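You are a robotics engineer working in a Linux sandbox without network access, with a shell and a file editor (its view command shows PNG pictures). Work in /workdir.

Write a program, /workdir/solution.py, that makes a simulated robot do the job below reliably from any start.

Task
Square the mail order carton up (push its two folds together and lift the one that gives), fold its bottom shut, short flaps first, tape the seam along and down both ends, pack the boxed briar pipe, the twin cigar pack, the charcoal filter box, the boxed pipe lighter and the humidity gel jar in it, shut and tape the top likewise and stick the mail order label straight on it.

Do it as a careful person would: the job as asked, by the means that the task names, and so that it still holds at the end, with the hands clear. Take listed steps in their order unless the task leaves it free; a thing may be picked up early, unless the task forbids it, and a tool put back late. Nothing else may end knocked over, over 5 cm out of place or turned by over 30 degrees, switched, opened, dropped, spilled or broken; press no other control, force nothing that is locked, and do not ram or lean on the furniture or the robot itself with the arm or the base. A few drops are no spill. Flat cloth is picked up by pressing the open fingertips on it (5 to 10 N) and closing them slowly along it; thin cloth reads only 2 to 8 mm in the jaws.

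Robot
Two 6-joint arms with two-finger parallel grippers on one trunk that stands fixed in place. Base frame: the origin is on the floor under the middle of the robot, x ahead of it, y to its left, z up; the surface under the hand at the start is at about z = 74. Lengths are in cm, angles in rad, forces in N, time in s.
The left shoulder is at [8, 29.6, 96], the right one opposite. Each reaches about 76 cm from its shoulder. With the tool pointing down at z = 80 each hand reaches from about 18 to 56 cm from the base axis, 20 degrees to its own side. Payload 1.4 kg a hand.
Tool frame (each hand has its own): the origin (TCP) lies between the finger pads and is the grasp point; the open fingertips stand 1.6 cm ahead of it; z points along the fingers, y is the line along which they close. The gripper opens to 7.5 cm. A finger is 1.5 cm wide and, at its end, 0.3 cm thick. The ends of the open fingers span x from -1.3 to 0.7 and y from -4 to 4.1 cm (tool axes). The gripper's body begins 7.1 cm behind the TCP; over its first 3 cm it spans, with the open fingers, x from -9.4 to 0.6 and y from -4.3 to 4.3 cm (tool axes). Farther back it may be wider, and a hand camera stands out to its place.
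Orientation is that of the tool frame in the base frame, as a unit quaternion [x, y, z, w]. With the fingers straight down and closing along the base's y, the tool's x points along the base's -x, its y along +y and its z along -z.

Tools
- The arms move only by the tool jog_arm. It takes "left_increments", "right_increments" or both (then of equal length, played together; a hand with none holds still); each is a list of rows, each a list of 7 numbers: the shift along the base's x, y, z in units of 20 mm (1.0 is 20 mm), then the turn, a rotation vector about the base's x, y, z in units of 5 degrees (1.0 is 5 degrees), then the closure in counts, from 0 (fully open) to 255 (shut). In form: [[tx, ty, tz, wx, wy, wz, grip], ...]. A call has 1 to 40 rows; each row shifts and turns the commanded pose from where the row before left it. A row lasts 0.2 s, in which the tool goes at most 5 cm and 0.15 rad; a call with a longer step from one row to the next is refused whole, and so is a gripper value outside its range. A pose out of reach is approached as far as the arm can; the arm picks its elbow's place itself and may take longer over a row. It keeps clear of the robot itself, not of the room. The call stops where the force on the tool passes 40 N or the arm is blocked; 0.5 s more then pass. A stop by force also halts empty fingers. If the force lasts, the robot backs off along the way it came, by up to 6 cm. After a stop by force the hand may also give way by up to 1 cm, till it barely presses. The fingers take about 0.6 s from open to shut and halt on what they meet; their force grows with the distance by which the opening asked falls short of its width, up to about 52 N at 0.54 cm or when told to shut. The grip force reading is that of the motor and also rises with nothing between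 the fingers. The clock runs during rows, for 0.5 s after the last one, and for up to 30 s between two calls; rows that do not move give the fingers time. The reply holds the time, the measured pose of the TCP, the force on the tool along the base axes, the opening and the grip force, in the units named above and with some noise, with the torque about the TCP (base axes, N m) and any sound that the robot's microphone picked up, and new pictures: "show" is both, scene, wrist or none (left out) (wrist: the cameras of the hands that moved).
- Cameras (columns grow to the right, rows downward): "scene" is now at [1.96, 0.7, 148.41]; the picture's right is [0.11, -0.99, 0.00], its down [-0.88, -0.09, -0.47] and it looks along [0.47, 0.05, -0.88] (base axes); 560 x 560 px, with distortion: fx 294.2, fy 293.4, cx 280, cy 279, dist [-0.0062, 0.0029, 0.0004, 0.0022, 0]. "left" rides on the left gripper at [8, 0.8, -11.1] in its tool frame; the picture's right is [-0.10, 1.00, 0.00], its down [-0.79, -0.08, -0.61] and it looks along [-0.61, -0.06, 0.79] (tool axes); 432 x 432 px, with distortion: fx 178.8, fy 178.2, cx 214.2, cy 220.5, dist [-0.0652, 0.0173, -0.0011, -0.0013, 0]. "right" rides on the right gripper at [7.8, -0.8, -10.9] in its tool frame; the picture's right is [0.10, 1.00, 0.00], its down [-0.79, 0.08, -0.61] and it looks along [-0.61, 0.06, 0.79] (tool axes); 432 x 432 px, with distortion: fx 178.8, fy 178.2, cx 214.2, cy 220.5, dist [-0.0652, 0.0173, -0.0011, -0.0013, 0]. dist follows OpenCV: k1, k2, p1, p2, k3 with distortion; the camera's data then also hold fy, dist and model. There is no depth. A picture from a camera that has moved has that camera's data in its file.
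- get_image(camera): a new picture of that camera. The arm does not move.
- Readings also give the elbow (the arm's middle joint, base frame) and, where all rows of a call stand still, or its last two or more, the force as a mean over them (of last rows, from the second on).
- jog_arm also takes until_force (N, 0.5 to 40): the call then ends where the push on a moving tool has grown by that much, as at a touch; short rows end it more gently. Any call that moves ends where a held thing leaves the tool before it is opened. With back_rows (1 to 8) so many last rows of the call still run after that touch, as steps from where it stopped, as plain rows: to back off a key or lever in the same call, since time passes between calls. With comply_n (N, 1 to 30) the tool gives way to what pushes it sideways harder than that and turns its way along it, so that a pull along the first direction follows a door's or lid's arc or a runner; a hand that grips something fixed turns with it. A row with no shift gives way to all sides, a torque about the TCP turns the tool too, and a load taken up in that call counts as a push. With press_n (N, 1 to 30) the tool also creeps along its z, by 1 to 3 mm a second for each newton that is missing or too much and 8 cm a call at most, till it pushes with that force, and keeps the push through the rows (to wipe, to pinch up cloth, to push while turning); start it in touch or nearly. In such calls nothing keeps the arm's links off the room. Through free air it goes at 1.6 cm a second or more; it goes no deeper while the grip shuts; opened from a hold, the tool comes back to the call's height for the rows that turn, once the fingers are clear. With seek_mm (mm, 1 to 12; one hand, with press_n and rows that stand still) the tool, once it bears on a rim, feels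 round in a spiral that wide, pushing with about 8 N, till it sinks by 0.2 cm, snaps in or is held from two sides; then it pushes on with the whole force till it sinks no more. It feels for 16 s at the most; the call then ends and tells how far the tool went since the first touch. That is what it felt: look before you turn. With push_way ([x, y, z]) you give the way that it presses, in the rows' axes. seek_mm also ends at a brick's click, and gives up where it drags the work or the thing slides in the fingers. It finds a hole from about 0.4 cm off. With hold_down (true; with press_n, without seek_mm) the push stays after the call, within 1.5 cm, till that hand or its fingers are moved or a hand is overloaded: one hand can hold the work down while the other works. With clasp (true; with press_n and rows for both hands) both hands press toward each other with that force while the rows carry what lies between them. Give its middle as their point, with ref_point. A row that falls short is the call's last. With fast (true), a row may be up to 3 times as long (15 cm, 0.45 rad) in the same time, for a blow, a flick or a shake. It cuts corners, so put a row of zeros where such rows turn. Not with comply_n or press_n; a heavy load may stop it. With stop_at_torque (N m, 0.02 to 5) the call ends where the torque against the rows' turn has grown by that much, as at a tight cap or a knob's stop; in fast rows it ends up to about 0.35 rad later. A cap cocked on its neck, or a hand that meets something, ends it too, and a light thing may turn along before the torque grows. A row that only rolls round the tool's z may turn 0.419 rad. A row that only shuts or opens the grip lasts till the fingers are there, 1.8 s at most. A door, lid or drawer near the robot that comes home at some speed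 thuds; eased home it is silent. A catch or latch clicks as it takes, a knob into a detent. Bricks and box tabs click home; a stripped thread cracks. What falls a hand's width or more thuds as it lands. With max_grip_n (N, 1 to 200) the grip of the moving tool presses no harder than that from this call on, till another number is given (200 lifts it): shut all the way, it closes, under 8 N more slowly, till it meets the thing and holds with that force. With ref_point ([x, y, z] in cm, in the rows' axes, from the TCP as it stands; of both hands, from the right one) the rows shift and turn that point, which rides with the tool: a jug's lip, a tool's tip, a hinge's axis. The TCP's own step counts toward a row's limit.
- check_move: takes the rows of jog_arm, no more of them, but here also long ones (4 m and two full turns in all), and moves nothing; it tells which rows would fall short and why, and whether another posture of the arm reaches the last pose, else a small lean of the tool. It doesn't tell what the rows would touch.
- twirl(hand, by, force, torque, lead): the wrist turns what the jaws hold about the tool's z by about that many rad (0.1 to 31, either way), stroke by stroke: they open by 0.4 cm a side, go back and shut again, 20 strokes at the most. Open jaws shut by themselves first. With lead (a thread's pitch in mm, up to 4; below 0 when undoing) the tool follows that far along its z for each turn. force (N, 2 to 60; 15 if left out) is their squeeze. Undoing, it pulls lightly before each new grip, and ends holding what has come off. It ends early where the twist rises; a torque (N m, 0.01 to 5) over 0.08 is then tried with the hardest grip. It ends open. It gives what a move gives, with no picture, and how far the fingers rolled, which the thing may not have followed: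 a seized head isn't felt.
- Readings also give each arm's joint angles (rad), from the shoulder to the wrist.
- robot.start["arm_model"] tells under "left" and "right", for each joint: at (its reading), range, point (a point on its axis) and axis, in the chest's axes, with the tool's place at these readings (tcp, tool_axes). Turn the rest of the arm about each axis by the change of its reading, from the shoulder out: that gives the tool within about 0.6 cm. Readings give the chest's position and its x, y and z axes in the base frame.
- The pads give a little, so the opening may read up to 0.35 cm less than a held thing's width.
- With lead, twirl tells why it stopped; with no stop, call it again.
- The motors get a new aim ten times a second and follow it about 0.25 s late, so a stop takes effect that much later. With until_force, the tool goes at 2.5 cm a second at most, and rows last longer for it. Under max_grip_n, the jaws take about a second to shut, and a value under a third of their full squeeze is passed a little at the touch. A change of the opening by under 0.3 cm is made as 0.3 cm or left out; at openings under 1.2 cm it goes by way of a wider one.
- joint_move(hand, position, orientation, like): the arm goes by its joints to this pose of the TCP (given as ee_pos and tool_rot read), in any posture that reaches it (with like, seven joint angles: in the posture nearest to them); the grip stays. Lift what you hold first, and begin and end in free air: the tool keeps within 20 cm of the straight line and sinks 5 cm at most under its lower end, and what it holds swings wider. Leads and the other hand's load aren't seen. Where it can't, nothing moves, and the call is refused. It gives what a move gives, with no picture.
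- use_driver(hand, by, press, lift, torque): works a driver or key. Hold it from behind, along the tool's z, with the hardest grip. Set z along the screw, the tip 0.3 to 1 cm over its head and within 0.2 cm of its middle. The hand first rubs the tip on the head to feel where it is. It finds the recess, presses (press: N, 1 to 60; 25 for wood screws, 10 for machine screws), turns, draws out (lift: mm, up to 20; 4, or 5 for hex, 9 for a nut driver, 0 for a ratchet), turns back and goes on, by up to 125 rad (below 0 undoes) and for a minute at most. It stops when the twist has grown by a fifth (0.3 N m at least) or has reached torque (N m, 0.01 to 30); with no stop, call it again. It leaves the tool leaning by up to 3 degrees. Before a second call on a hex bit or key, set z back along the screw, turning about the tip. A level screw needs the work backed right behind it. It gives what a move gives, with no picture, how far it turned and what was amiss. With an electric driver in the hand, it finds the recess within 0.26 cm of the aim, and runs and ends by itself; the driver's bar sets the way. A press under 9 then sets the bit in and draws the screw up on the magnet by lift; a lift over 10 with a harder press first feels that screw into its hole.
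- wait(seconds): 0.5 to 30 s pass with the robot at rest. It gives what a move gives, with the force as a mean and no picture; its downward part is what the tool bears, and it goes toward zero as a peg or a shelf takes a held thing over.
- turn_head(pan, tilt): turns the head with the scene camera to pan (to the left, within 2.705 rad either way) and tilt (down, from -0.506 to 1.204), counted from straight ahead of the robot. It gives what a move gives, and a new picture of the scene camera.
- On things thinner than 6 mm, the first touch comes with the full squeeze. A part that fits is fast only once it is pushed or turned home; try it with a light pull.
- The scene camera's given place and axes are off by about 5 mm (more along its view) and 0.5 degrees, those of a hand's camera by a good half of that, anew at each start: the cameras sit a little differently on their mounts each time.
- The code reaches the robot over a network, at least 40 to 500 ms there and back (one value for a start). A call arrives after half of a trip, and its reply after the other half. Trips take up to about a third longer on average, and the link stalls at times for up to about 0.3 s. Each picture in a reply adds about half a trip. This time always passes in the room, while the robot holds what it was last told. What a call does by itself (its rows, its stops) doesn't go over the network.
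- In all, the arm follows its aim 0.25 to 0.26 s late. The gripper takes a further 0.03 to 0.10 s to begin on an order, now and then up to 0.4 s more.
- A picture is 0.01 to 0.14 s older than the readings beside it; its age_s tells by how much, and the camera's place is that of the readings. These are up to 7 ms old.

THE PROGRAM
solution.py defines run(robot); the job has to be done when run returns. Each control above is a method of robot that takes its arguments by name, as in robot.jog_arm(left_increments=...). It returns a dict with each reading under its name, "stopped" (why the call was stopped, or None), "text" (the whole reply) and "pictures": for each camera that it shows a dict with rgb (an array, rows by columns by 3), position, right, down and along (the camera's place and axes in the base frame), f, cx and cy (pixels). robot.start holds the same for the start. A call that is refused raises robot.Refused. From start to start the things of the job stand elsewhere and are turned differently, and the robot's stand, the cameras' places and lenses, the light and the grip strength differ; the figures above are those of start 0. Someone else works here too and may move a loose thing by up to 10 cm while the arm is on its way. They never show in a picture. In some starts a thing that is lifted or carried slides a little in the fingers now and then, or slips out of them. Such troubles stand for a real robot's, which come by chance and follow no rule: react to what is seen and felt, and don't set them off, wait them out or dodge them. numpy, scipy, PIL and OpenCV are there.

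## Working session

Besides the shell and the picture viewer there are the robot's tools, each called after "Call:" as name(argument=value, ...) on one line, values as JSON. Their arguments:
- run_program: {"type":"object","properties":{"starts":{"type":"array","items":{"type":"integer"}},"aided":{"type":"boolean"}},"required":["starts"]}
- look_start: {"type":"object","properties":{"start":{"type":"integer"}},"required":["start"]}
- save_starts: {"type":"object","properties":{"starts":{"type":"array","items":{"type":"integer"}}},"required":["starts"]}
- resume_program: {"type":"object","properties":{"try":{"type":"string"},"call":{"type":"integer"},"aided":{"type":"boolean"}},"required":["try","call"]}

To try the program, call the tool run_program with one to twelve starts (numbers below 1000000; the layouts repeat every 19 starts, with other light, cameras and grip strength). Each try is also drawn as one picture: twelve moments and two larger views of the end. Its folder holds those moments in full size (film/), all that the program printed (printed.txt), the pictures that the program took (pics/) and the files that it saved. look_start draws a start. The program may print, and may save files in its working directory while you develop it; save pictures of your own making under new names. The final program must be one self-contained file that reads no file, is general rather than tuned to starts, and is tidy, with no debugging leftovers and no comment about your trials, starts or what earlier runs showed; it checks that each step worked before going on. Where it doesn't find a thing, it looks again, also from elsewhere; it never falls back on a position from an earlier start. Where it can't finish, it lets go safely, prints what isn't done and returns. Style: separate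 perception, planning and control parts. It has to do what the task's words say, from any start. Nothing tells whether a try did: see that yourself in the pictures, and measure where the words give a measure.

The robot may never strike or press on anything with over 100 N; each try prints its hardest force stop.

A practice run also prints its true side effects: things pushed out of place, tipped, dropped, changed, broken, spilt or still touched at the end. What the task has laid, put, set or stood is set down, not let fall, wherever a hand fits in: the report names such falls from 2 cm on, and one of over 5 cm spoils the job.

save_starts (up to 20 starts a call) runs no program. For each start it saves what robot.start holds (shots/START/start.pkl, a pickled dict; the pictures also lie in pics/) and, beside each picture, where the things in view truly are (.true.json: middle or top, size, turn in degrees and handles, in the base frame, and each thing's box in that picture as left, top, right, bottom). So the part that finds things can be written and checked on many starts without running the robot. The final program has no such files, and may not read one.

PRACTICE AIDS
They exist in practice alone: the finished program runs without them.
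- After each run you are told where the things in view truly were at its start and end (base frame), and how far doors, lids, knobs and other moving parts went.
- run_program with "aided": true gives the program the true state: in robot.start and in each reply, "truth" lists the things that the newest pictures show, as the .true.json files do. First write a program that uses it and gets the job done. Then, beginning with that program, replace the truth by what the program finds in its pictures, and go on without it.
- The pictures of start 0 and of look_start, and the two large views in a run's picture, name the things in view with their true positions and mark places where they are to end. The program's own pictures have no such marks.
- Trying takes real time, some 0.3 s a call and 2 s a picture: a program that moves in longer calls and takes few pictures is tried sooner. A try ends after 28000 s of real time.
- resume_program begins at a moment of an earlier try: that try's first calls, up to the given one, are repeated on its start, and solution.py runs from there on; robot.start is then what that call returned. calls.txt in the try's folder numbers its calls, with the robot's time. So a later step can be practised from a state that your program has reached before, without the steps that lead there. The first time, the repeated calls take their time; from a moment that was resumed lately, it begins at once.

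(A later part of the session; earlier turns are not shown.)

```bash
cd /workdir && cat src/50_layout.py src/70_skills.py
```

```text
# ======================================================================================
# Planning: the layout of the work
# ======================================================================================

BOTTOM, TOP = "bottom", "top"
CLOSED, AJAR = (90, 90, 90, 90), (40, 86, 44, 86)
OPENED_SHEAR = 48
# The carton slides into its taping place as its long flaps are pressed shut.
PRESSING_OFFSET = {BOTTOM: (2.2, -2.0, 6), TOP: (0.5, -0.8, 2)}
DEEPEST_FOLD, SPRING_BACK = {BOTTOM: 140, TOP: 110}, 0.53
ORIGIN = Place(0, 0, 0, 0)
BLOCK = corners((-WIDTH / 2, WIDTH / 2), (-LENGTH / 2, LENGTH / 2), (0, WALL + FLAP))
LYING_BLOCK = corners((-WALL / 2 - FLAP, WALL / 2), (-LENGTH / 2, LENGTH / 2), (0, WIDTH))


def standing(place, end):
    """The square carton that stands with the given end up and open."""
    return Carton(place, lower=CLOSED if end == TOP else (0, 0, 0, 0))


@functools.lru_cache(maxsize=None)
def slot_grasp(name):
    """The left hand's grasps, each at the cost of fitting the hand into the carton at the good's slot."""
    gesture, carton = grasp(LEFT, name), standing(ORIGIN, TOP)
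    balls, rooms = hand_balls(SIDE[LEFT], SHAPES[name].size[1] + 1), []
    for style in range(len(gesture.ways)):
        aims = gesture.way(style, ORIGIN.sub(*SLOTS[name]))["set"]
        rooms.append((gaps(np.array([aim.tcp + balls[:, :3] @ aim.axes.T for aim in aims]), carton.solids) - balls[:, 3]).min())
    return gesture.only(costs=gesture.costs + shortfall(np.array(rooms) + 0.3, 1.0))


def packing_grasp(name, arm, carton):
    """The grasps with which a good can be set into its slot, and for each how the good is turned there."""
    gesture, slot = grasp(LEFT, name), carton.place.sub(*SLOTS[name])
    turns = np.unique([style["yaw"] for style in gesture.styles])
    costs = np.array([gesture.only("set").rate(arm, slot.sub(yaw=yaw), TRUNK, carton.solids) for yaw in turns])
    return gesture.only("enter", costs=costs.min(0) * (1 + 4 * (costs.min(0) > costs.min() + 1))), turns[costs.argmin(0)]


def flap_lift(carton):
    """The gesture that stands the lying carton up, its frame, and that frame's offset from the new place."""
    back, height = carton.height - WALL / 2, WIDTH * sind(carton.shear) + 1.5 * BOARD
    return lift_flap(back, height), carton.place.sub(left=-WIDTH * cosd(carton.shear)), WIDTH / 2 + 0.2 - back - height


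def beside_tape_gun(gesture, arms, rim):
    """A gesture of the left hand, at the cost of staying clear of the gun's run. Arms that push need more room."""
    run, pressing = run_tape(), gesture is press_long_flaps()
    early = [("press", 1.0, ("enter", "first wall", "first half"))]
    late = [("enter", 2.5, ("second half",)), ("press", 4.5, ("second edge", "second wall", "cut", "leave"))]
    for part, margin, meanwhile in early if pressing else late:
        centres, radii = run.only(*meanwhile).swept(arms[RIGHT], rim, 0)
        gesture = gesture.only("enter", costs=gesture.only(part).rate(arms[LEFT], rim, other=(centres, radii + margin * (radii > 0))))
    return gesture


def near(place):
    return lambda spot: norm(spot.at() - place.at()) / 60 + abs(spot.yaw - place.yaw) / 200


class Layout:
    """Where the carton is opened, set up, folded, taped and laid down, and the room that this takes."""

    def __init__(self, world, arms):
        self.world, self.arms = world, arms
        self.setting, self.folding, self.taping, self.berths, self.busy = {}, {}, {}, {}, []
        for end in (BOTTOM, TOP):
            rim = (0, 0, 0, standing(ORIGIN, end).height)
            gestures = [hold_far_flap().only("rest"), pinch_near_flap(), fold_short_flap(RIGHT, DEEPEST_FOLD[end]),
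                        bridge_short_flaps(), draw_far_flap()]
            self.folding[end] = self.reserve([BLOCK], range(0, 31, 5), [(gesture, rim) for gesture in gestures])
            demands = [(hold_far_flap(), rim), (fold_short_flap(LEFT, DEEPEST_FOLD[end]), rim)]
            demands += [(slot_grasp(name).only("set"), slot) for name, slot in SLOTS.items() if end == TOP]
            self.setting[end] = self.reserve([BLOCK], range(-30, 31, 5), demands, bias=near(self.folding[end]))
            before = (*PRESSING_OFFSET[end], rim[3])
            demands = [(pinch_near_flap().only("rest", "leave"), before), (press_long_flaps(), before),
                       *((run_tape(), np.add(rim, (0, 0, turned, 0))) for turned in (0, 5 if end == BOTTOM else 2))]
            demands += {BOTTOM: [(tongs(hand).only("enter"), ()) for hand in SIDE],
                        TOP: [(carry_label().only("lay", "rub"), np.add(rim, LABEL_SPOT))]}[end]
            blocks = [BLOCK, *ORIGIN.sub(*PRESSING_OFFSET[end]).put([BLOCK])]
            self.taping[end] = self.reserve(blocks, range(40, 59 if end == BOTTOM else 62, 3), demands, functools.partial(self.steadying, end), bias=self.crossing)
        lift = self.lift_to_setting(Carton(ORIGIN, lying=True, lower=CLOSED), TOP)
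        demands = [(tongs(hand).only("lower", costs=tongs(hand).only("enter").rate(arms[hand], self.taping[BOTTOM])), ())
                   for hand in SIDE] + [(lift, ())]
        self.lying = self.reserve([LYING_BLOCK], range(-10, 41, 10), demands, bias=near(self.taping[BOTTOM].toward(self.setting[TOP], 0.5)))
        self.opening = self.reserve_for_opening(world.places[FLAT])
        for name in (CIGARS, PIPE):
            self.berths[name] = self.reserve_berth(name)

    def crossing(self, spot):
        """The cost of a seam that points at the left arm, so that the tape gun ends its run there."""
        return 1.2 * shortfall(spot.local(self.arms[LEFT].shoulder)[0] + 4, 20)

    def steadying(self, end, spot):
        return beside_tape_gun(steady_carton(), self.arms, standing(spot.sub(yaw=-3), end).rim).costs.min()

    def room_for_goods(self, spots):
        return TABLE_SIZE[1] / 2 - self.world.table.local(np.array([spot.at() for spot in spots]))[:, 1]

    def reserve(self, blocks, yaws, demands, extra=None, support=None, bias=None):
        spots, obstacles = spots_around(np.arange(34, 52, 2), np.arange(-24, 13, 2), yaws), self.world.obstacles(but=(FLAT, *GOODS))
        costs = footing(self.world, spots, blocks, obstacles, support=support)
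        for name in GOODS:
            costs += [0.15 * (gaps(self.world.places[name].at(), spot.put(blocks)) < 6) for spot in spots]
        costs += 0.5 * shortfall(self.room_for_goods(spots), 48)
        if bias:
            costs += [bias(spot) for spot in spots]
        place, _ = choose_place(spots, costs, demands, self.arms, obstacles, extra)
        self.keep_clear(place.put(blocks), [(gesture, place.sub(*offset)) for gesture, offset in demands])
        return place

    def lift_to_setting(self, carton, end):
        """The lift of the lying carton, at the cost of setting it down in its place."""
        rim, obstacles = standing(self.setting[end], end).rim, self.world.obstacles(but=(FLAT, *GOODS))
        return flap_lift(carton)[0].only(costs=hold_far_flap().only("rest").rate(self.arms[RIGHT], rim, obstacles))

    def reserve_for_opening(self, flat):
        lying = Carton(ORIGIN, lying=True, shear=OPENED_SHEAR)
        lift, (_, start, ahead) = self.lift_to_setting(lying, BOTTOM), flap_lift(lying)
        demands = [(push_fold(hand).only("enter", "brace", "crack", "open", "leave"), ()) for hand in SIDE] + [(lift, tuple(start))]
        sheet, back = SHAPES[FLAT].bounds, lying.height - WALL / 2
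        obstacles, near_by = self.world.obstacles(but=(FLAT, *GOODS)), self.world.bounds(but=(FLAT, *GOODS))

        def on_the_way(spot):
            stations = [flat.toward(spot, part) for part in np.linspace(0, 1, 7)]
            costs = [np.max([drag(hand, True).rate(self.arms[hand], station, obstacles) for station in stations[::3]], 0) for hand in SIDE]
            return np.min(costs, 1).sum() + 2 * shortfall(min(gaps(*station.put([filled(sheet, 1.5)]), near_by).min() for station in stations[1:]), 1.0)

        place = self.reserve(sheet, range(-30, 21, 5), demands, on_the_way, corners((-6, back), (-12, 12), (0,)), bias=near(flat))
        edge = corners((back - 6, back), (-LENGTH / 2, LENGTH), (3, 5))
        sweep = [place.sub(*start).toward(self.setting[BOTTOM].sub(ahead), part).put([edge])[0] for part in np.linspace(0.2, 1, 5)]
        self.keep_clear(sweep + flat.toward(place, 0.5).put(sheet) + self.setting[BOTTOM].sub(left=5).put([BLOCK]))
        return place

    def keep_clear(self, boxes, gestures=()):
        points = filled(boxes, 2.5)
        self.busy.append(np.c_[points, np.full(len(points), 1.0)])
        for gesture, place in gestures:
            arm = self.arms[gesture.hand]
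            style = gesture.rate(arm, place, self.world.obstacles(but=(FLAT, *GOODS))).argmin()
            self.busy.append(np.c_[gesture.swept(arm, place, style)])

    def staging_spots(self, name):
        spots = spots_around(np.arange(20, 68, 2.5), np.arange(4, 62, 2.5), (0,) if name == JAR else range(-90, 90, 30))
        return [spot for spot in spots if self.world.room_on_table(spot.at()) > 3]

    def reserve_berth(self, name):
        """Keeps room for a long box, from where it can be packed."""
        spots, obstacles = [self.world.places[name]] + self.staging_spots(name), self.world.obstacles(but=(FLAT, *GOODS))
        costs = 3 * self.hindrance(name, spots) + footing(self.world, spots, SHAPES[name].bounds, obstacles)
        costs[1:] += 0.3 + self.room_for_goods(spots[1:]) / 100
        obstacles += self.setting[TOP].put([BLOCK])
        return choose_place(spots, costs, [(self.grasp_for_packing(name), ())], self.arms, obstacles)[0]

    def hindrance(self, name, spots):
        """How much a good is in the way of the work, or of another good's berth, on each spot."""
        berths = [filled(spot.put(SHAPES[other].bounds), 2.5) for other, spot in self.berths.items() if other != name]
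        balls = np.vstack(self.busy + [np.pad(points, ((0, 0), (0, 1))) for points in berths])
        balls = balls[balls[:, 2] - balls[:, 3] < TABLE_Z + 7]
        return np.array([shortfall((gaps(balls[:, :3], spot.put(SHAPES[name].bounds)) - balls[:, 3]).min(), 3.0) for spot in spots])

    def grasp_for_packing(self, name):
        return packing_grasp(name, self.arms[LEFT], standing(self.setting[TOP], TOP))[0]

    def is_aside(self, name):
        return self.hindrance(name, [self.world.places[name]])[0] < 0.4

    def is_handy(self, name):
        """Whether a good can be packed from where it lies."""
        gesture, obstacles = self.grasp_for_packing(name), self.world.obstacles(but=(FLAT, name)) + self.setting[TOP].put([BLOCK])
        return gesture.rate(self.arms[LEFT], self.world.places[name], obstacles).min() < gesture.costs.min() + 0.7

    def plan_shift(self, name, gesture, spots, costs, next_gesture, slack=DOABLE):
        """A spot to which the gesture can carry a thing, and at which the next gesture is done well."""
        arm, obstacles = self.arms[gesture.hand], self.world.obstacles(but=(name,), carton=True)
        taken = gesture.only(costs=gesture.rate(arm, self.world.places[name], obstacles))
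        if taken.costs.min() > DOABLE:
            return None
        if spots[0].z > TABLE_Z:
            obstacles = self.world.obstacles(but=(name, FLAT))
        costs = costs + footing(self.world, spots, SHAPES[name].bounds, obstacles, room=3.2)
        spot, cost = choose_place(spots, costs, [(taken, ()), (next_gesture, ())], self.arms, obstacles)
        if cost > taken.costs.min() + next_gesture.costs.min() + slack:
            return None
        return gesture.only(costs=gesture.rate(arm, spot, obstacles)), spot

    def plan_staging(self, name):
        """Puts a good aside, if the carton is still flat, and best where it is handy for packing."""
        place, take, early = self.world.places[name], grasp(LEFT, name, level=False).only("enter"), FLAT in self.world.places
        spots = self.staging_spots(name)
        costs = 3 * early * self.hindrance(name, spots) + [norm(spot.at() - place.at()) / 300 for spot in spots]
        plan = self.plan_shift(name, take, spots, costs, self.grasp_for_packing(name), slack=0.9)
        if plan or early and self.is_aside(name):
            return plan
        slack = 3 * self.hindrance(name, [place])[0] if early else DOABLE
        return self.plan_shift(name, take, spots, costs, take if early else self.grasp_for_packing(name), slack)

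    def plan_handover(self, name):
        """The right hand lays a good on the flat carton, within the left one's reach."""
        if FLAT not in self.world.places:
            return None
        spots = spots_around(range(-4, 9, 3), range(-10, 9, 3), (0,) if name == JAR else range(-90, 90, 30))
        spots = [self.world.places[FLAT].sub(*spot, up=0.9) for spot in spots]
        return self.plan_shift(name, grasp(RIGHT, name, level=False).only("enter"), spots, 0, grasp(LEFT, name).only("enter"))

    def is_in_reach(self, name):
        obstacles = self.world.obstacles(but=(name,), carton=True)
        return grasp(LEFT, name, level=False).only("enter").rate(self.arms[LEFT], self.world.places[name], obstacles).min() < DOABLE

    def plan_rake(self, name):
        """The gesture that draws a good nearer, and its frame."""
        place, plans = self.world.places[name], []
        for hand, turned in itertools.product(SIDE, range(-45, 46, 15)):
            toward = replace(place, yaw=heading(place.at() - self.arms[hand].shoulder) + turned)
            length, width, height = SHAPES[name].size
            askew = 0 if name == JAR else toward.yaw - place.yaw
            gesture = rake(hand, 0.5 / max(abs(cosd(askew)) / length, abs(sind(askew)) / width), height)
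            cost = gesture.rate(self.arms[hand], toward, self.world.obstacles(but=(name,), carton=True)).min()
            drawn = [Place(*(toward.at(-way)[:2]), place.yaw) for way in (2, 4)]
            cost += 0.1 * footing(self.world, drawn, SHAPES[name].bounds, self.world.obstacles(but=(name,)), room=1).sum()
            plans.append((cost + 0.5 * abs(cosd(askew)) + 0.3 * (hand == RIGHT), gesture, toward))
        return min(plans, key=lambda plan: plan[0])[1:]

    def plan_labelling(self, peeling):
        """The carton's place for being labelled, if the ways to hold the label have the given costs."""
        carton, obstacles = self.world.carton, self.world.obstacles()
        laying, offset = carry_label().only("lay", "rub", costs=peeling), np.add(LABEL_SPOT, (0, 0, 0, carton.height))
        spots = spots_around(np.arange(34, 52, 2), np.arange(-30, 13, 2), range(30, 106, 5))
        costs = footing(self.world, spots, [BLOCK], obstacles) + [near(carton.place)(spot) for spot in spots]
        demands = [(laying, offset)] + [(drag(hand, False).only(costs=drag(hand, False).rate(self.arms[hand], carton.rim)),
                                         (0, 0, 0, carton.height)) for hand in SIDE]
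        spot, cost = choose_place(spots, costs, demands, self.arms, obstacles)
        return spot if cost + 0.4 < laying.rate(self.arms[RIGHT], carton.place.sub(*offset), obstacles).min() else carton.place

    def plan_gun_turn(self):
        """Turns the gun so that the hand can take it as it has to for taping."""
        gun = self.world.places[GUN]
        spots = spots_around(gun.x + np.arange(-12, 7, 2), gun.y + np.arange(-10, 9, 2), gun.yaw + np.arange(0, 91, 6))
        away = np.array([norm(spot.at() - gun.at()) / 60 + (spot.yaw - gun.yaw) / 300 for spot in spots])
        return self.plan_shift(GUN, take_gun(False), spots, away + self.hindrance(GUN, spots), take_gun(True))


# ======================================================================================
# Skills: looking, travelling and carrying
# ======================================================================================

CARTON = "carton"
HOME = {LEFT: np.array([-0.3, -0.61, 1.93, 0.89, 1.38, -0.14]), RIGHT: np.array([-0.96, -0.61, 1.93, 0.89, 1.38, -0.14])}
GAZES = [(-0.15, 1.0, {}), (-0.8, 1.1, {RIGHT: (1.5, 0.8, -0.8)}), (0.3, 0.95, {LEFT: (-0.66, 0, 0)})]
CALIBRATION_POSTURES = np.array([[-0.08, 0.28, 1.31, 1.38, 1.25, 1.16], [0.21, -0.26, 2.37, 0.56, 1.78, 0.77],
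                                 [0.62, -0.07, 1.6, 1.4, 1.98, 0.37], [0.62, -0.26, 2.16, 1.09, 1.83, -1.2]])
GOODS_GRIP, GOODS_WEIGHT, CARTON_WEIGHT, HANDLE_WIDTH = 14, 0.6, 1.1, 2.2


def holds(hand, name):
    """Whether the opening fits the thing. A box may have tumbled onto its side."""
    return np.abs(hand.width - (HANDLE_WIDTH if name == GUN else SHAPES[name].size[1:])).min() < 0.9


class Worker:
    def __init__(self, robot):
        self.body, self.world = Body(robot), World()
        self.carried, self.pinched, self.guesses = {}, {}, []
        self.chosen, self.doubts = {}, collections.Counter()

    @property
    def arms(self):
        return {name: hand.arm for name, hand in self.body.hands.items()}

    def other(self, hand):
        return self.body.right if hand == LEFT else self.body.left

    def sight(self, hand):
        return Sight(hand, self.body.picture(hand), self.body.hands[hand].readings)

    def look(self, *hands):
        """Views of the scene camera and of the given hands' cameras."""
        errors = self.world.errors
        return [corrected(self.body.picture("scene"), errors["scene"])] + [self.sight(hand).corrected(errors[hand]) for hand in hands]

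    def look_from_above(self, place):
        self.travel(LEFT, look_down().way(self.choose(look_down(), place), place)["enter"][0])
        views = self.look(LEFT)
        self.park(LEFT)
        return views

    def find(self, *names):
        """Searches with the hands parked; for what is missing, again with head and arms turned, and behind the carton."""
        missing = self.world.survey(*self.look(), names)
        if not missing:
            return
        parked = [hand for hand in SIDE if self.is_parked(hand)]
        for pan, tilt, turns in GAZES[1:] + GAZES[:1]:
            self.body.turn_head(pan, tilt)
            if parked:
                self.body.swing({hand: [HOME[hand] + np.r_[turns.get(hand, ZERO), ZERO]] for hand in parked})
            missing = missing and self.world.survey(*self.look(), missing)
        for left in (10, -6):
            if missing and self.world.carton and LEFT in parked:
                behind = replace(self.rim(), yaw=0).sub(15, left)
                missing = self.world.survey(self.look_from_above(behind)[1], missing)
        expect(not set(missing) - {LEAFLET}, "not found: " + ", ".join(missing))

    def get_ready(self):
        self.body.swing({hand: [HOME[hand]] for hand in SIDE})
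        self.body.turn_head(*GAZES[0][:2])
        self.find(*SHAPES)
        scene, before, sights = self.body.picture("scene"), dict(self.world.places), []
        for posture in CALIBRATION_POSTURES:
            self.body.swing({hand: [posture] for hand in SIDE})
            sights += [self.sight(hand) for hand in SIDE]
        self.body.swing({hand: [HOME[hand]] for hand in SIDE})
        self.find(*SHAPES)
        marks = {name: before[name] for name in (FLAT, PIPE, FILTERS, LIGHTER, JAR)
                 if norm(before[name].at() - self.world.places[name].at()) < 0.6}
        errors = calibrate(scene, sights, marks) if FLAT in marks else None
        expect(errors, "the cameras could not be calibrated")
        self.world.errors = errors
        for name, hand in self.body.hands.items():
            hand.recalibrate(calibrated_arm(name, errors[name]))
        self.find(*SHAPES)

    def see_carton(self, loose=1.0):
        """Looks with the scene camera and, failing that, with the hands' cameras too."""
        held = [box for hand in self.body.hands.values() for box in hand.held_boxes()]
        guesses, self.guesses = self.guesses, []
        return any(self.world.follow_carton([view.without(held, 4) for view in self.look(*hands)], loose, guesses)
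                   for hands in ((), SIDE))

    def find_carton(self, loose=1.0):
        """Parks the hands and looks. Flaps that were shut may have sprung open."""
        self.park(*SIDE)
        self.guesses += [self.world.carton.but(upper=AJAR)] * int(self.world.carton.upper[0] > 60)
        expect(self.see_carton(loose), "the carton is not as it was left")

    def go(self, name, goal, opening=None):
        hand = self.body.hands[name]
        route = plan_route(hand.arm, hand.wanted, goal, max(hand.width, opening or 0), hand.cargo.balls,
                           self.world.obstacles(carton=True), self.other(name).balls())
        if route is None:
            raise Trouble(f"the {name} arm finds no free way")
        self.body.swing({name: route}, opening, 0.6 if hand.cargo.weight else 1.0)

    def travel(self, hand, aim):
        self.go(hand, self.arms[hand].reach(aim), aim.opening)

    def is_parked(self, hand):
        return np.allclose(self.body.hands[hand].wanted, HOME[hand], atol=0.15)

    def park(self, *hands):
        for hand in hands:
            if not self.is_parked(hand):
                self.go(hand, HOME[hand])

    def rate(self, gesture, place, thing=CARTON):
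        handled = self.world.boards if thing == CARTON else self.world.places[thing].put(SHAPES[thing].bounds) * (thing == FEEDER)
        return gesture.rate(self.arms[gesture.hand], place, self.world.obstacles((thing,), thing != CARTON),
                            handled, self.other(gesture.hand).balls())

    def choose(self, gesture, place, thing=CARTON):
        """The best style. One that has just led into trouble counts as worse."""
        costs = self.rate(gesture, place, thing)
        if costs.min() > HOPELESS:
            raise Trouble(f"the {gesture.hand} hand cannot get at the {thing}")
        choices = [(gesture.hand, gesture.name, thing, style) for style in range(len(costs))]
        style = (costs + [0.3 * self.doubts[choice] for choice in choices]).argmin()
        self.chosen[gesture.hand] = choices[style]
        return style

    def approach(self, thing, where, *gestures):
        """Takes the hands to the start of the gestures, looks again, and follows a thing that has been moved.

        where() gives the gestures' frame. Gives the gestures' ways.
        """
        hands = [gesture.hand for gesture in gestures]
        for _ in range(3):
            place, styles = where(), []
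            for gesture in gestures:
                styles.append(self.choose(gesture, place, thing))
                self.travel(gesture.hand, gesture.way(styles[-1], place)[gesture.rated[0]][0])
            if thing == CARTON:
                self.see_carton()
            elif not self.world.confirm(self.look(*hands), thing):
                self.park(*hands)
                self.find(thing)
                continue
            if where().is_near(place, 2.5, 10):
                return [gesture.way(style, where()) for gesture, style in zip(gestures, styles)]
        raise Trouble(f"the {thing} is not where it was seen")

    def pick(self, name, gesture):
        """Lifts a good or the gun, and gives the style in which it is held."""
        hand = self.body.hands[gesture.hand]
        way, = self.approach(name, lambda: self.world.places[name], gesture)
        above, grip = way["enter"]
        self.body.move(**{hand.name: [above, grip]}, speed=7)
        self.body.settle(hand.name)
        self.body.grip(hand.name, force=HARDEST_GRIP if name == GUN else GOODS_GRIP)
        place = self.world.places.pop(name)
        expect(holds(hand, name), f"the {name} is not in the fingers")
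        weight, centre = (GUN_WEIGHT, GUN_CENTRE) if name == GUN else (GOODS_WEIGHT, ZERO)
        hand.cargo = Cargo.of(place.put(SHAPES[name].bounds), grip, weight, place.at(*centre))
        self.carried[hand.name] = name, way
        self.body.move(**{hand.name: above.but(opening=SHUT)}, speed=7)
        expect(holds(hand, name), f"the {name} has left the fingers")
        return way.style

    def put(self, hand, aims):
        """Lowers what a hand carries through the aims until it bears on its rest, and lets go."""
        (name, _), hand, rest = self.carried[hand], self.body.hands[hand], aims[-1]
        expect(holds(hand, name), f"the {name} has left the fingers")
        down = [aim.but(opening=SHUT) for aim in (*aims[:-1], rest.moved(Z))]
        self.body.move(**{hand.name: down}, speed=7)
        self.body.settle(hand.name)
        self.body.move(**{hand.name: rest.but(opening=SHUT, force=-2 * Z)}, speed=3)
        hand.cargo = Cargo()
        del self.carried[hand.name]
        self.body.move(**{hand.name: rest.but(opening=SHUT, force=-Z)}, hold=2)
        self.body.grip(hand.name, rest.opening)
        self.body.move(**{hand.name: aims[::-1]}, speed=7)

    def set_down(self, hand, spot=None):
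        """Sets what a hand carries on a spot, or back where it was."""
        name, way = self.carried[hand]
        way = way.at(spot or way.place)
        self.travel(hand, way["enter"][0].but(opening=SHUT))
        self.put(hand, way["enter"])
        self.world.places[name] = way.place

    def shift(self, name, gesture, spot):
        self.pick(name, gesture)
        self.set_down(gesture.hand, spot)

    def drag_to(self, thing, where, place):
        """The hands go on by as much as friction has held them back."""
        ways = self.approach(thing, where, *side_by_side(*(drag(hand, thing == FLAT) for hand in SIDE), self.arms, (where(), place)))
        self.body.move(*(way["enter"] + way.gliding("press", place) for way in ways), speed=5)
        self.body.move(*([hand.aim.moved(-hand.miss * (1, 1, 0)), hand.aim] + way.at(place)["enter"][::-1]
                         for hand, way in zip(self.body.hands.values(), ways)), speed=5)

    def rim(self):
        return self.world.carton.rim

    def pinch(self, gesture):
        """Takes hold of a flap of the standing carton, unless the hand has it already. Gives the gesture's way."""
        if gesture.hand not in self.pinched:
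            way, = self.approach(CARTON, self.rim, gesture)
            self.body.move(**{gesture.hand: way["enter"]}, speed=6)
            expect(0.1 < self.body.grip(gesture.hand) < 1, "the flap is not in the fingers")
            self.pinched[gesture.hand] = way
        return self.pinched[gesture.hand]

    def release(self, hand):
        if hand in self.pinched:
            leave = self.pinched.pop(hand)["leave"]
            self.body.grip(hand, leave[0].opening)
            self.body.move(**{hand: leave}, speed=7)

    def let_go(self):
        """Eases all pushes, backs the hands off, puts back what they carry and parks them."""
        hands = self.body.hands
        self.carried = {name: load for name, load in self.carried.items() if holds(hands[name], load[0])}
        self.pinched = {}
        empty = [name for name in hands if name not in self.carried and not self.is_parked(name)]
        for name in empty:
            hands[name].cargo = Cargo()
        moves = [self.body.relax]
        for move, names in ((self.back_off, empty), (self.park, empty), (self.set_down, self.carried), (self.park, SIDE)):
            moves += [functools.partial(move, name) for name in names]
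        for move in moves:
            with contextlib.suppress(Trouble):
                move()

    def back_off(self, name):
        def room(aim):
            centres, radii = hand.arm.balls(hand.arm.reach(aim), hand.width)
            return min((gaps(centres, self.world.obstacles()) - radii).min(), 1.0)

        hand = self.body.hands[name]
        if hand.width > 0.1:
            self.body.grip(name, min(hand.width + 2.5, WIDE))
        ways_out = [hand.aim.backed(back).moved(up * Z) for back, up in ((5, 0), (3, 4), (0, 5))]
        self.body.move(**{name: max(ways_out, key=room)}, speed=5)
```

```bash
cd /workdir && cat src/15_arm.py devrun.py; cat lg.sh end.sh; ls runs 2>/dev/null | tail -5; ls
```

```text
# ======================================================================================
# Arm model
# ======================================================================================

LEFT, RIGHT = "left", "right"
SIDE = {LEFT: 1.0, RIGHT: -1.0}
TIP = np.array([0.0, 0.0, 1.6])
WIDE, SHUT = 7.5, 0.0
JOINT_LOW = np.array([-2.55, -1.5, 0.42, -1.52, 0.2, -2.04])
JOINT_HIGH = np.array([3.0, 2.03, 2.9, 1.52, 2.95, 2.04])
SERVO_STIFFNESS = np.array([80.0, 80.0, 80.0, 10.0, 10.0, 10.0])


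@dataclass
class Aim:
    """The tool point `ref` is at `point` and pushes there with `force` and `moment`."""
    point: np.ndarray
    axes: np.ndarray
    opening: float = SHUT
    force: np.ndarray = field(default_factory=ZERO.copy)
    ref: np.ndarray = field(default_factory=TIP.copy)
    moment: np.ndarray = field(default_factory=ZERO.copy)

    @property
    def tcp(self):
        return self.point - self.axes @ self.ref

    def but(self, **changes):
        return replace(self, **changes)

    def moved(self, shift):
        return self.but(point=self.point + shift)

    def backed(self, distance):
        return self.moved(-distance * self.axes[:, 2])

    def put(self, place):
        """The aim in the base frame, if it is told in that of a place."""
        rotation = rot_z(place.yaw)
        return self.but(point=place.at(*self.point), axes=rotation @ self.axes,
                        force=rotation @ self.force, moment=rotation @ self.moment)

    def relaxed(self):
        return self.but(force=ZERO, moment=ZERO)

    def about(self, ref):
        """The same aim, told for another tool point."""
        shift = self.axes @ np.subtract(ref, self.ref)
        return self.but(point=self.point + shift, ref=ref, moment=self.moment - np.cross(shift / 100, self.force))

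    def time_to(self, other, speed):
        turned = np.degrees(norm(to_rotvec(other.axes @ self.axes.T)))
        return max(norm(self.about(other.ref).point - other.point) / speed, turned / 33, norm(other.force - self.force) / 20)

    def toward(self, other, part):
        start = self.about(other.ref)

        def blend(name):
            return getattr(start, name) * (1 - part) + getattr(other, name) * part

        axes = from_rotvec(to_rotvec(other.axes @ start.axes.T) * part) @ start.axes
        return other.but(point=blend("point"), axes=axes, force=blend("force"), moment=blend("moment"))


@functools.lru_cache(maxsize=None)
def hand_balls(side, opening):
    """Balls (x, y, z, radius) that fill the gripper and its camera, in tool axes."""
    balls = [(8.1, 0.8 * side, -12.1, 2.0)]
    balls += [(x, 0, -12.1, 0.9) for x in (0, 1.8, 3.6, 5.4)]
    balls += [(-4.4, 0, z, 3.1) for z in (-10.5, -14, -17)]
    balls += [(x, y, -8.1, 1.1) for x in (-8.5, -6.4, -4.4, -2.4, -0.3) for y in (-3.3, 3.3)]
    balls += [(x, y, -8.1, 1.1) for x in (-8.5, -0.3) for y in (-1.1, 1.1)]
    for z, heel in ((1.4, -1.0), (0.4, -2.0), (-0.8, -3.2), (-2.2, -4.5), (-3.9, -6.2), (-6.1, -9.4)):
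        radius = min(0.15 + 0.135 * (1.6 - z), 1.1)
        for x in np.linspace(0.65 - radius, heel + radius, 2 + int(-heel / 4)):
            balls += [(x, s * (opening / 2 + radius), z, radius) for s in (-1, 1)]
    return np.array(balls)


class Arm:
    """Kinematics of one arm, whose true joint angles are its readings plus offsets."""

    LINKS = np.array([[0, 0, 0], [2, 0, 0], [0, 0, 26.4], [-6, 0, 24.5], [0, 0, 7.4], [0, 0, 0]])

    def __init__(self, hand, offsets=np.zeros(6), shift=ZERO):
        self.hand, self.side, self.offsets, self.shift = hand, SIDE[hand], offsets, shift
        self.shoulder = np.array([6.0, 30.0 * self.side, 96.0]) + shift
        self.low, self.high = JOINT_LOW + offsets, JOINT_HIGH + offsets

    def shrinkage(self, line):
        """The share by which the line from shoulder to wrist is shorter: a stretched arm loses its shift."""
        gain = unit(line) @ self.shift + 0.5 * self.shift.any()
        return np.interp(norm(line), (44, 48.5, 51), (0, 0.3, 0.85)) * gain / norm(line)

    def chain(self, joints):
        """TCP, tool axes, joint places and joint axes, for one posture or an array of them."""
        rotation = np.broadcast_to(np.eye(3), joints.shape[:-1] + (3, 3))
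        point, points, axes = self.shoulder, [], []
        for k, axis in enumerate((-self.side * Z, Y, Y, Y, -self.side * X, Y)):
            point = point + rotation @ self.LINKS[k]
            if k == 3:
                point = point - (point - points[1]) * self.shrinkage(point - points[1])[..., None]
            points.append(point)
            axes.append(rotation @ axis)
            rotation = rotation @ turn(axis, joints[..., k])
        tcp = point + rotation @ np.array([4.4, -16.63 * self.side, 0])
        return tcp, rotation @ rot_x(90 * self.side), np.stack(points, -2), np.stack(axes, -2)

    def posture(self, tcp, axes):
        """Joint angles for tool poses, and how far (rad) they are inside their ranges."""
        wrist = tcp - 4.4 * axes[..., 0] - 16.63 * axes[..., 2] - self.shoulder
        azimuth = np.arctan2(wrist[..., 1], wrist[..., 0])
        local = turn(Z, -azimuth) @ axes
        pitch = (np.arctan2(local[..., 0, 2], local[..., 2, 2]) + 1.25) % (2 * np.pi) - 1.25
        out = norm(wrist[..., :2]) - 2 - 7.4 * np.sin(pitch)
        up = wrist[..., 2] - 7.4 * np.cos(pitch)
        line = wanted = np.stack([out * np.cos(azimuth), out * np.sin(azimuth), up], -1)
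        for _ in range(3):
            line = wanted / (1 - self.shrinkage(line))[..., None]
        upper, fore = 26.4, np.hypot(6, 24.5)
        stretch = (norm(line) ** 2 - upper ** 2 - fore ** 2) / (2 * upper * fore)
        bend = np.arccos(np.clip(stretch, -1, 1))
        lift = np.arctan2(out, up) - np.arctan2(fore * np.sin(bend), upper + fore * np.cos(bend))
        elbow = bend + np.arctan2(6, 24.5)
        across = np.cos(pitch)[..., None] * local[..., 0, :] - np.sin(pitch)[..., None] * local[..., 2, :]
        joints = np.stack([-self.side * azimuth, lift, elbow, pitch - lift - elbow,
                           np.arccos(np.clip(-self.side * local[..., 1, 2], -1, 1)),
                           self.side * np.arctan2(across[..., 1], across[..., 0])], -1)
        return joints, self.margin(joints) - np.maximum(np.abs(stretch) - 1, 0)

    def margin(self, joints):
        return np.minimum(joints - self.low, self.high - joints).min(-1)

    def strain(self, joints, point, force, moment=ZERO):
        """How far (rad) the joints have to be told beyond their places to give a push."""
        _, _, points, axes = self.chain(joints)
        torques = np.cross((point[..., None, :] - points) / 100, force[..., None, :]) + moment[..., None, :]
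        return (torques * axes).sum(-1) / SERVO_STIFFNESS

    def reach(self, aim):
        """Joint angles for an aim; at a joint's end the tool leans, but keeps its point."""
        joints, _ = self.posture(aim.tcp, aim.axes)
        strain = self.strain(joints, aim.point, aim.force, aim.moment)
        low, high = self.low - np.minimum(strain, 0), self.high - np.maximum(strain, 0)
        if np.all((joints >= low) & (joints <= high)):
            return joints
        for _ in range(6):
            joints = np.clip(joints, low, high)
            tcp, tool, points, axes = self.chain(joints)
            point = tcp + tool @ aim.ref
            miss = np.r_[aim.point - point, 1.5 * to_rotvec(aim.axes @ tool.T)]
            slopes = np.vstack([np.cross(axes, point - points).T, 1.5 * axes.T])
            bounds = np.maximum(low - joints, -0.25), np.minimum(high - joints, 0.25)
            joints = joints + lsq_linear(slopes, miss, bounds, method="bvls").x
        return joints

    def balls(self, joints, opening, cargo=()):
        """Centres and radii of balls that fill the arm, the hand and its cargo."""
        tcp, tool, points, axes = self.chain(joints)
        hand = np.vstack([hand_balls(self.side, round(opening, 1)), np.reshape(cargo, (-1, 4))])
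        shoulder, elbow, pitch, wrist = (points[..., k, :] for k in (1, 2, 3, 4))
        links = [(wrist + self.side * k * axes[..., 4, :], 3.4) for k in (0, 3.5, 6.5)] + [(pitch, 4.2)]
        links += [(elbow + k * (pitch - elbow), 3.9) for k in (0, 0.2, 0.4, 0.6, 0.8)]
        links += [(shoulder + k * (elbow - shoulder), 4.3) for k in (0.5, 0.75)]
        centres = [np.stack([link[0] for link in links], -2), tcp[..., None, :] + hand[:, :3] @ tool.swapaxes(-1, -2)]
        return np.concatenate(centres, -2), np.r_[[link[1] for link in links], hand[:, 3]]


"""dev wrapper: logs calls, checkpoints stages"""
import lib,traceback,time,os
from lib import *
SH={'left wall':'W','right wall':'W','left bottom flap':'lb','right bottom flap':'rb','front bottom flap':'nb','back bottom flap':'fb','left top flap':'lt','right top flap':'rt','back top flap':'nt','front top flap':'ft'}
TN={**NAMES,GUN:'red tape gun',FEEDER:'label'}
v=lambda a:'('+','.join('%.1f'%x for x in a)+')'
def where():
    S=traceback.extract_stack(); a=[f for f in S if '80_job' in f.filename and f.name!='push_against_hold'][-1:]+[f for f in S if '70_sk' in f.filename][-1:]
    return '/'.join(f'{f.name[:10]}{f.lineno}' for f in a)
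class Proxy:
    def __init__(s,robot,show): s.r=robot; s.start=robot.start; s.Refused=robot.Refused; s.n=0; s.out=open('out.txt','w',buffering=1); s.T=tru(robot.start); s.ang={}; s.show=show; s.log=[]; s.stage=0
    def say(s,*a): print(s.n,*a,file=s.out)
    def __getattr__(s,name):
        def call(**k):
            w=where()
            if name=='jog_arm' and s.stage in s.show and not any(x in w for x in('/go','get_r')): k['show']='scene'
            rep=getattr(s.r,name)(**k); s.n+=1; T=tru(rep); s.T=T; s.log.append((s.n,w,{**{a:b for a,b in rep.items() if a not in('pictures','text')},'cams':list(rep.get('pictures') or ())}))
            rep.pop('truth',0); return rep
        return call
    def angles(s):
        o=''
        for n,k in SH.items():
            if n in s.T and abs(s.T[n]['now']-s.ang.get(k,0))>2.5: s.ang[k]=s.T[n]['now']; o+=f' {k}{s.ang[k]:.0f}'
        return o
def carton_err(c,T):
    M=np.array([b.mean(0) for b in c.solids[::3]]); E=[M[norm(M-t['centre']).argmin()]-t['centre'] for n,t in T.items() if n.endswith('wall') or n=='carton']
    return v(np.mean(E,0))+'%.1f'%norm(np.array(E)).max() if E else '?'
def peer(job,P):
    for h,sd in SIDE.items():
        def build(az,el,roll):
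            eye=rot_z(sd*az)@rot_x(sd*el)@(0,sd*20,0); cam=frame(np.array([-.61,-.06*sd,.79]),np.array([-.1*sd,1,0]))
            return {'enter':[Aim(eye+(0,sd*12.5,-4),frame(-eye,np.cross(-eye,Z))@rot_z(roll)@cam.T,WIDE,ref=np.array([8,.8*sd,-11.]))]}
        g=Gesture(h,build,az=(0,20,-20,40,55),el=(35,48,58),roll=range(0,360,20)); c=g.rate(job.arms[h],job.rim(),job.world.obstacles(carton=True))
        if c.min()<1.5:
            with contextlib.suppress(Trouble): job.travel(h,g.way(c.argmin(),job.rim())['enter'][0]); job.sight(h); P.say('PEER',h); job.park(h)
def make(last=99,show=(),resume=None,hook=None,once=()):
    def run(robot):
        P=Proxy(robot,show); states=[]; take=Body.take
        def take2(b,rep):
            was={h:(H.aim,H.wanted.copy(),H.readings,H.width) for h,H in b.hands.items()}
            try: return take(b,rep)
            finally:
                o=''
                for h,H in b.hands.items():
                    a,_,q,wd=was[h]
                    if np.abs(q-H.readings).max()>.01 or abs(wd-H.width)>.1: o+=f' {h[0].upper()}{v(H.pose().point-a.point)}'+(f'w{H.width:.2f}' if abs(wd-H.width)>.1 else '')
                w=where(); ang=P.angles(); hd=(rep.get('heard') or '').replace('rip, ','r')+''.join(re.findall(r'out of reach.*?\((.*?)\)',rep['text']))
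                if '/go' not in w and 'get_r' not in w or ang or hd or rep['stopped']: P.say(w+o+ang,hd,rep['stopped'] or '')
        Body.take=take2
        def state(): return pickle.dumps({**{k:x for k,x in job.__dict__.items() if k not in('body','layout')},'hands':job.body.hands})
        fc=World.follow_carton
        def fc2(w,views,*a,**k):
            states.append((P.n,'carton',len(views),a,state())); e=carton_err(w.carton,P.T); r=fc(w,views,*a,**k); c=w.carton
            P.say('  SEE',int(r),v(c.place),'s%.0f'%c.shear+'L'*c.lying,np.int32(c.upper),'err',e,'>',carton_err(c,P.T)); return r
        World.follow_carton=fc2
        def err(w,n):
            if TN.get(n) not in P.T or n not in w.places: return 0,''
            t=P.T[TN[n]]; p=w.places[n]; e=[p.x-t['centre'][0],p.y-t['centre'][1],0 if n==JAR else wrap(p.yaw-t['yaw'],90)]; return max(abs(e[0]),abs(e[1]),abs(e[2])/7),n[:3]+v(e)
        cf=World.confirm
        def cf2(w,views,n):
            states.append((P.n,'confirm',len(views),(n,),state())); r=cf(w,views,n); P.say('  CONFIRM',n,int(r),v(w.places[n]),err(w,n)[1]); return r
        World.confirm=cf2
        sv=World.survey
        def sv2(w,sc,names):
            states.append((P.n,'survey',1,(list(names),),state())); r=sv(w,sc,names); bad=[e for m,e in(err(w,n) for n in names) if m>.5]
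            if r or bad and w.errors['scene'].any(): P.say('  SURVEY missing',r,*bad)
            return r
        World.survey=sv2
        ch=Worker.choose
        def ch2(j,g,p,*a):
            c=j.rate(g,p,*a); P.say('  plan',where().split('/')[0],g.hand[0],'%.1f'%c.min(),*g.styles[c.argmin()].values()); return ch(j,g,p,*a)
        Worker.choose=ch2
        lib.print=lambda *a:P.say('PRINT',*a)
        first=0
        if resume:
            first=resume[1]; n,d,hands=pickle.load(open(glob.glob(f'/workdir/runs/{resume[0]}/ck{first}_*.pkl')[0],'rb')); P.n=n
            job=Job.__new__(Job); job.__dict__.update(d); b=job.body=Body.__new__(Body); b.robot,b.hands,b.left,b.right,b.heard=P,hands,hands[LEFT],hands[RIGHT],''
        else: job=Job(P)
        try:
            if hook: hook(job,P)
            for k,(name,step) in list(enumerate(job.steps().items()))[first:last+2]:
                pickle.dump((P.n,{a:b for a,b in job.__dict__.items() if a!='body'},job.body.hands),open(f'ck{k}_{P.n}.pkl','wb'))
                if k>last: break
                P.stage=k; P.say('=====',k,name); [job.attempt(f) if k not in once else f() for f in step]
                if k==1: L=job.layout; P.say('layout',*(v(p) for p in(L.opening,L.setting[BOTTOM],L.folding[BOTTOM],L.taping[BOTTOM],L.lying,L.setting[TOP],L.folding[TOP],L.taping[TOP])))
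            P.say('END ok')
            if last>=14: peer(job,P)
        except Trouble as e: P.say('END TROUBLE',e); P.get_image(camera='scene'); P.say(P.angles())
        except Exception: P.say('END ERROR',traceback.format_exc()[-900:])
        pickle.dump((P.log,states),open('log.pkl','wb'))
    return run
#!/bin/bash
# lg.sh START FROM TO [run]
r=${4:-$(ls /workdir/runs | sort -V | tail -1 | cut -d_ -f1)}
echo "## $1"; awk -v a=$2 -v b=$3 '$1+0>=a && $1+0<=b' /workdir/runs/${r}_start$1/out.txt | sed 's/; the commanded.*//; s/the arm would meet/meet/; s/ and [0-9.]* rad//; s/err .* > /e/; s/  */ /g' | cut -c1-140
#!/bin/bash
r=${1:-$(ls /workdir/runs | sort -V | tail -1 | cut -d_ -f1)}
for d in $(ls -d /workdir/runs/${r}_start* | sort -V); do echo "## $(basename $d) $(grep ===== $d/out.txt | tail -1) | $(grep square_up $d/out.txt | grep -oE ' W[0-9]+' | tail -2 | tr -d '\n')"; grep -E 'END|PRINT' $d/out.txt | cut -c1-130; done
072_start7
072_start8
072_start9
073_start8
074_start10
__pycache__
body.pkl
calq.pkl
cam.py
dev.py
devrun.py
dry.py
dv.py
e.py
ed.py
end.sh
fitgun.py
fitk.py
from.sh
hand.py
idf.py
idf2.py
idf3.py
kin.py
kv.py
lay.py
lg.sh
lib.py
m.py
mk.sh
mont.py
o.sh
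ov.py
pics
pr.sh
probe.pkl
rd.py
rp.py
runs
s10.py
s11.py
s12.py
s13.py
s14.py
s2.py
s3.py
s4.py
s5.py
s6.py
s7.py
s8.py
s9.py
scenes.pkl
search1.py
shots
solution.py
src
src_069
src_072
start0
t.py
t1.py
t2.py
t3.py
t4.py
t5.py
t6.py
t7.py
t8.py
t9.py
tc.py
tc2.py
tc3.pkl
tc3.py
tcal.py
tch.py
tconf.py
tcost.py
tdraw.py
tdry.py
tf.py
tfind.py
tg.py
tg2.py
tgap.py
tlay.py
tmv.py
tp.py
tp.sh
tplan.py
tq.py
tstage.py
tsurv.py
tv.py
tw.py
twhy.py
v
worlds.pkl
wr.pkl
wr.py
```

```bash
cd /workdir && ./lg.sh 10 165 200 072; ./lg.sh 10 165 230 074 | head -50; grep -n "===== 3" -A 22 runs/072_start13/out.txt | cut -c1-150
```

```text
## 10
165 crack_fold134 L(-0.0,-0.4,-0.1) R(-0.5,1.5,0.7) W15 
166 crack_fold136 L(0.1,0.0,-0.3) R(0.0,0.3,0.1) W38 
167 square_up117 R(-0.1,0.4,-0.4) W110 
168 square_up118 L(-0.1,-0.1,-0.2) R(-0.1,0.1,-0.0) W45 
171 SEE 1 (43.2,2.6,-5.7) s44L [ 0 0 -1 0] e(0.2,-0.1,-0.1)0.3
171 ===== 3 fold the bottom shut
171 plan stand_up150 r 0.9 40 -25
173 SEE 1 (43.2,2.6,-5.6) s44L [ 1 0 -1 0] e(0.1,-0.2,-0.1)0.4
174 stand_up151 R(0.0,0.1,-0.1) 
175 stand_up152 R(0.0,-0.0,0.0)w2.08 fb-4 
176 stand_up153 R(-0.1,0.2,-0.4)w0.27 W41 
177 stand_up160 R(1.5,0.5,0.7) W64 
178 stand_up162 R(1.5,-0.1,1.0) W52 fb3 
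179 stand_up166 R(1.3,0.3,1.0) W60 fb9 
180 stand_up166 R(-1.1,-0.1,1.0) nt6 
181 stand_up166 R(0.7,-0.0,1.0) W56 nt1 
182 stand_up170/release199 R(0.3,-0.1,0.6)w3.97 fb1 
183 stand_up170/release200 R(1.1,0.2,0.8) 
185 SEE 1 (50.2,-3.5,-6.3) s54 [0 3 1 0] e(0.0,-0.1,0.1)0.1
185 plan fold_left_208 r 1.4 20 -63
187 SEE 1 (50.1,-3.5,-6.5) s54 [0 2 2 0] e(-0.1,-0.0,0.1)0.2
188 fold_left_208/pinch191 R(0.1,0.0,0.4) 
189 fold_left_208/pinch192 R(-0.1,-0.0,0.2)w0.27 
189 plan push_flap191 l 26.8 8 0
189 PRINT Trouble: the left hand cannot get at the carton.
190 attempt35/let_go215 R(0.0,-0.0,0.1) fb-2 
191 attempt35/back_off224 R(-0.1,-0.0,0.1)w2.78 
192 attempt35/back_off226 R(1.1,0.0,-0.4) 
194 SEE 1 (50.2,-3.5,-6.6) s54 [ 0 4 -1 0] e(0.0,-0.1,0.1)0.1
194 plan fold_left_208 r 1.3 20 -63
196 SEE 1 (50.2,-3.6,-6.6) s54 [ 0 3 -1 0] e(-0.1,-0.0,0.1)0.1
197 fold_left_208/pinch191 R(-0.0,0.1,0.2) 
198 fold_left_208/pinch192 R(-0.0,0.1,0.2)w0.27 
198 plan push_flap191 l 27.3 8 0
198 PRINT Trouble: the left hand cannot get at the carton.
199 attempt35/let_go215 
200 attempt35/back_off224 R(-0.1,0.1,0.2)w2.78 
## 10
171 ===== 3 fold the bottom shut
171 plan stand_up147 r 0.9 40 -25
172 stand_up147/go100 R(0.1,0.1,-0.1)w7.48 W45 
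173 SEE 1 (43.2,2.6,-5.6) s44L [ 1 0 -2 0] e(0.1,-0.2,-0.1)0.4
174 stand_up148 R(0.0,0.0,-0.1) 
175 stand_up149 R(0.1,-0.0,0.0)w2.08 fb-4 stopped in row 5 (right hand): the held thing left the tool
176 stand_up149 L(-0.1,0.1,0.2) 
177 stand_up150 R(-0.2,0.3,-0.4)w0.27 
178 stand_up157 R(1.1,0.3,0.6) W64 
179 stand_up159 R(1.3,-0.0,1.0) W58 fb2 
180 stand_up163 R(0.7,0.2,0.7) W62 fb7 
181 stand_up163 R(-0.6,0.0,0.7) 
182 stand_up163 R(0.2,0.1,0.7) 
183 stand_up167/release214 R(0.2,0.1,0.7)w3.97 W58 fb1 
184 stand_up167/release215 R(1.6,0.5,0.1) 
186 SEE 1 (48.6,-4.0,-4.1) s58 [0 3 2 0] e(0.2,0.0,0.1)0.2
186 plan fold_left_204 r 1.4 20 -63
188 SEE 1 (48.6,-4.0,-4.2) s58 [0 0 2 0] e(0.2,-0.0,0.1)0.3
189 fold_left_204/pinch206 R(0.2,-0.0,-0.3) 
190 fold_left_204/pinch207 R(0.0,-0.0,0.0)w0.27 fb-2 
191 glide175 R(0.5,0.0,1.3) W47 fb4 
191 plan push_flap187 l 1.4 8 0
193 SEE 0 (43.3,-5.5,0.0) s58 [0 0 2 0] e(-2.4,-1.5,-0.6)4.3
196 SEE 0 (43.3,-5.5,0.0) s58 [0 0 2 0] e(-2.4,-1.5,-0.6)4.3
197 push_flap188 L(0.1,0.3,0.0) 
198 push_flap191 L(1.1,0.3,0.5) R(-0.3,0.2,1.4) W71 lb12 
199 push_flap191 L(0.5,0.8,-0.3) R(-0.5,-0.1,0.9) W86 
200 push_flap191 L(0.2,2.0,-0.9) R(-0.8,-0.4,0.8) W91 
201 push_flap191 W94 
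202 push_flap191 L(2.4,3.7,-0.1)w0.30 R(-1.9,-0.7,0.5) W98 fb0 
203 push_flap191 L(2.3,3.6,-0.1) 
204 push_flap191 
205 push_flap191 L(2.9,4.4,2.3) R(-2.6,-0.9,0.8) W92 
206 push_flap191 
207 push_flap191 
208 push_flap197 L(2.6,3.7,-3.7)w0.27 R(-1.5,-0.5,1.5) W76 
208 END TROUBLE a flap did not fold
209 
44:75 ===== 3 fold the bottom shut
45-75   plan stand_up150 r 0.8 40 -25
46-77   SEE 1 (43.1,6.8,-7.0) s45L [ 1  1 -2  0] err (-0.2,-0.2,-0.1)0.3 > (-0.2,-0.2,-0.1)0.4
47-78 stand_up151 R(-0.0,0.1,-0.1)  
48-79 stand_up152 R(0.1,0.0,-0.1)w1.93 W42 fb-6  
49-80 stand_up153 R(-0.1,0.3,-0.4)w0.28  
50-81 stand_up160 R(1.6,1.1,0.7) W65  
51-82 stand_up162 R(1.4,0.6,0.4) W59 fb1  
52-83 stand_up166 R(1.7,0.9,0.8) W62 fb5  
53-84 stand_up166 R(-0.6,0.0,1.1) nt4  
54-85 stand_up166 R(0.1,0.1,1.0) W60 nt1  
55-86 stand_up170/release199 R(0.2,0.2,1.1)w3.98 fb1  
56-87 stand_up170/release200 R(0.1,-0.0,-0.3)  
57-88 stand_up171/go88 R(-0.2,0.0,0.1) lt-1  
58-89   SEE 1 (42.7,6.4,4.2) s57 [1 0 2 0] err (-1.1,-0.6,0.1)2.3 > (-0.1,-0.1,0.1)0.1
59-89   plan fold_left_208 r 0.1 20 -63
60-91   SEE 1 (42.7,6.4,4.0) s57 [1 0 2 0] err (-0.1,-0.0,0.1)0.1 > (-0.1,-0.0,0.1)0.2
61-92 fold_left_208/pinch191 R(0.0,-0.1,0.1)  
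62-93 fold_left_208/pinch192 R(0.1,-0.1,0.2)w0.28  
63-93   plan push_flap191 l 3.1 8 0
64-94 push_flap191/go88 L(0.0,0.1,-0.2)w7.47 fb-2  
65-95   SEE 1 (43.0,6.5,3.2) s57 [1 0 0 0] err (-0.3,-0.1,-0.0)0.5 > (-0.1,-0.0,-0.0)0.2
66-96 push_flap192 L(0.0,0.2,-0.2)  
```

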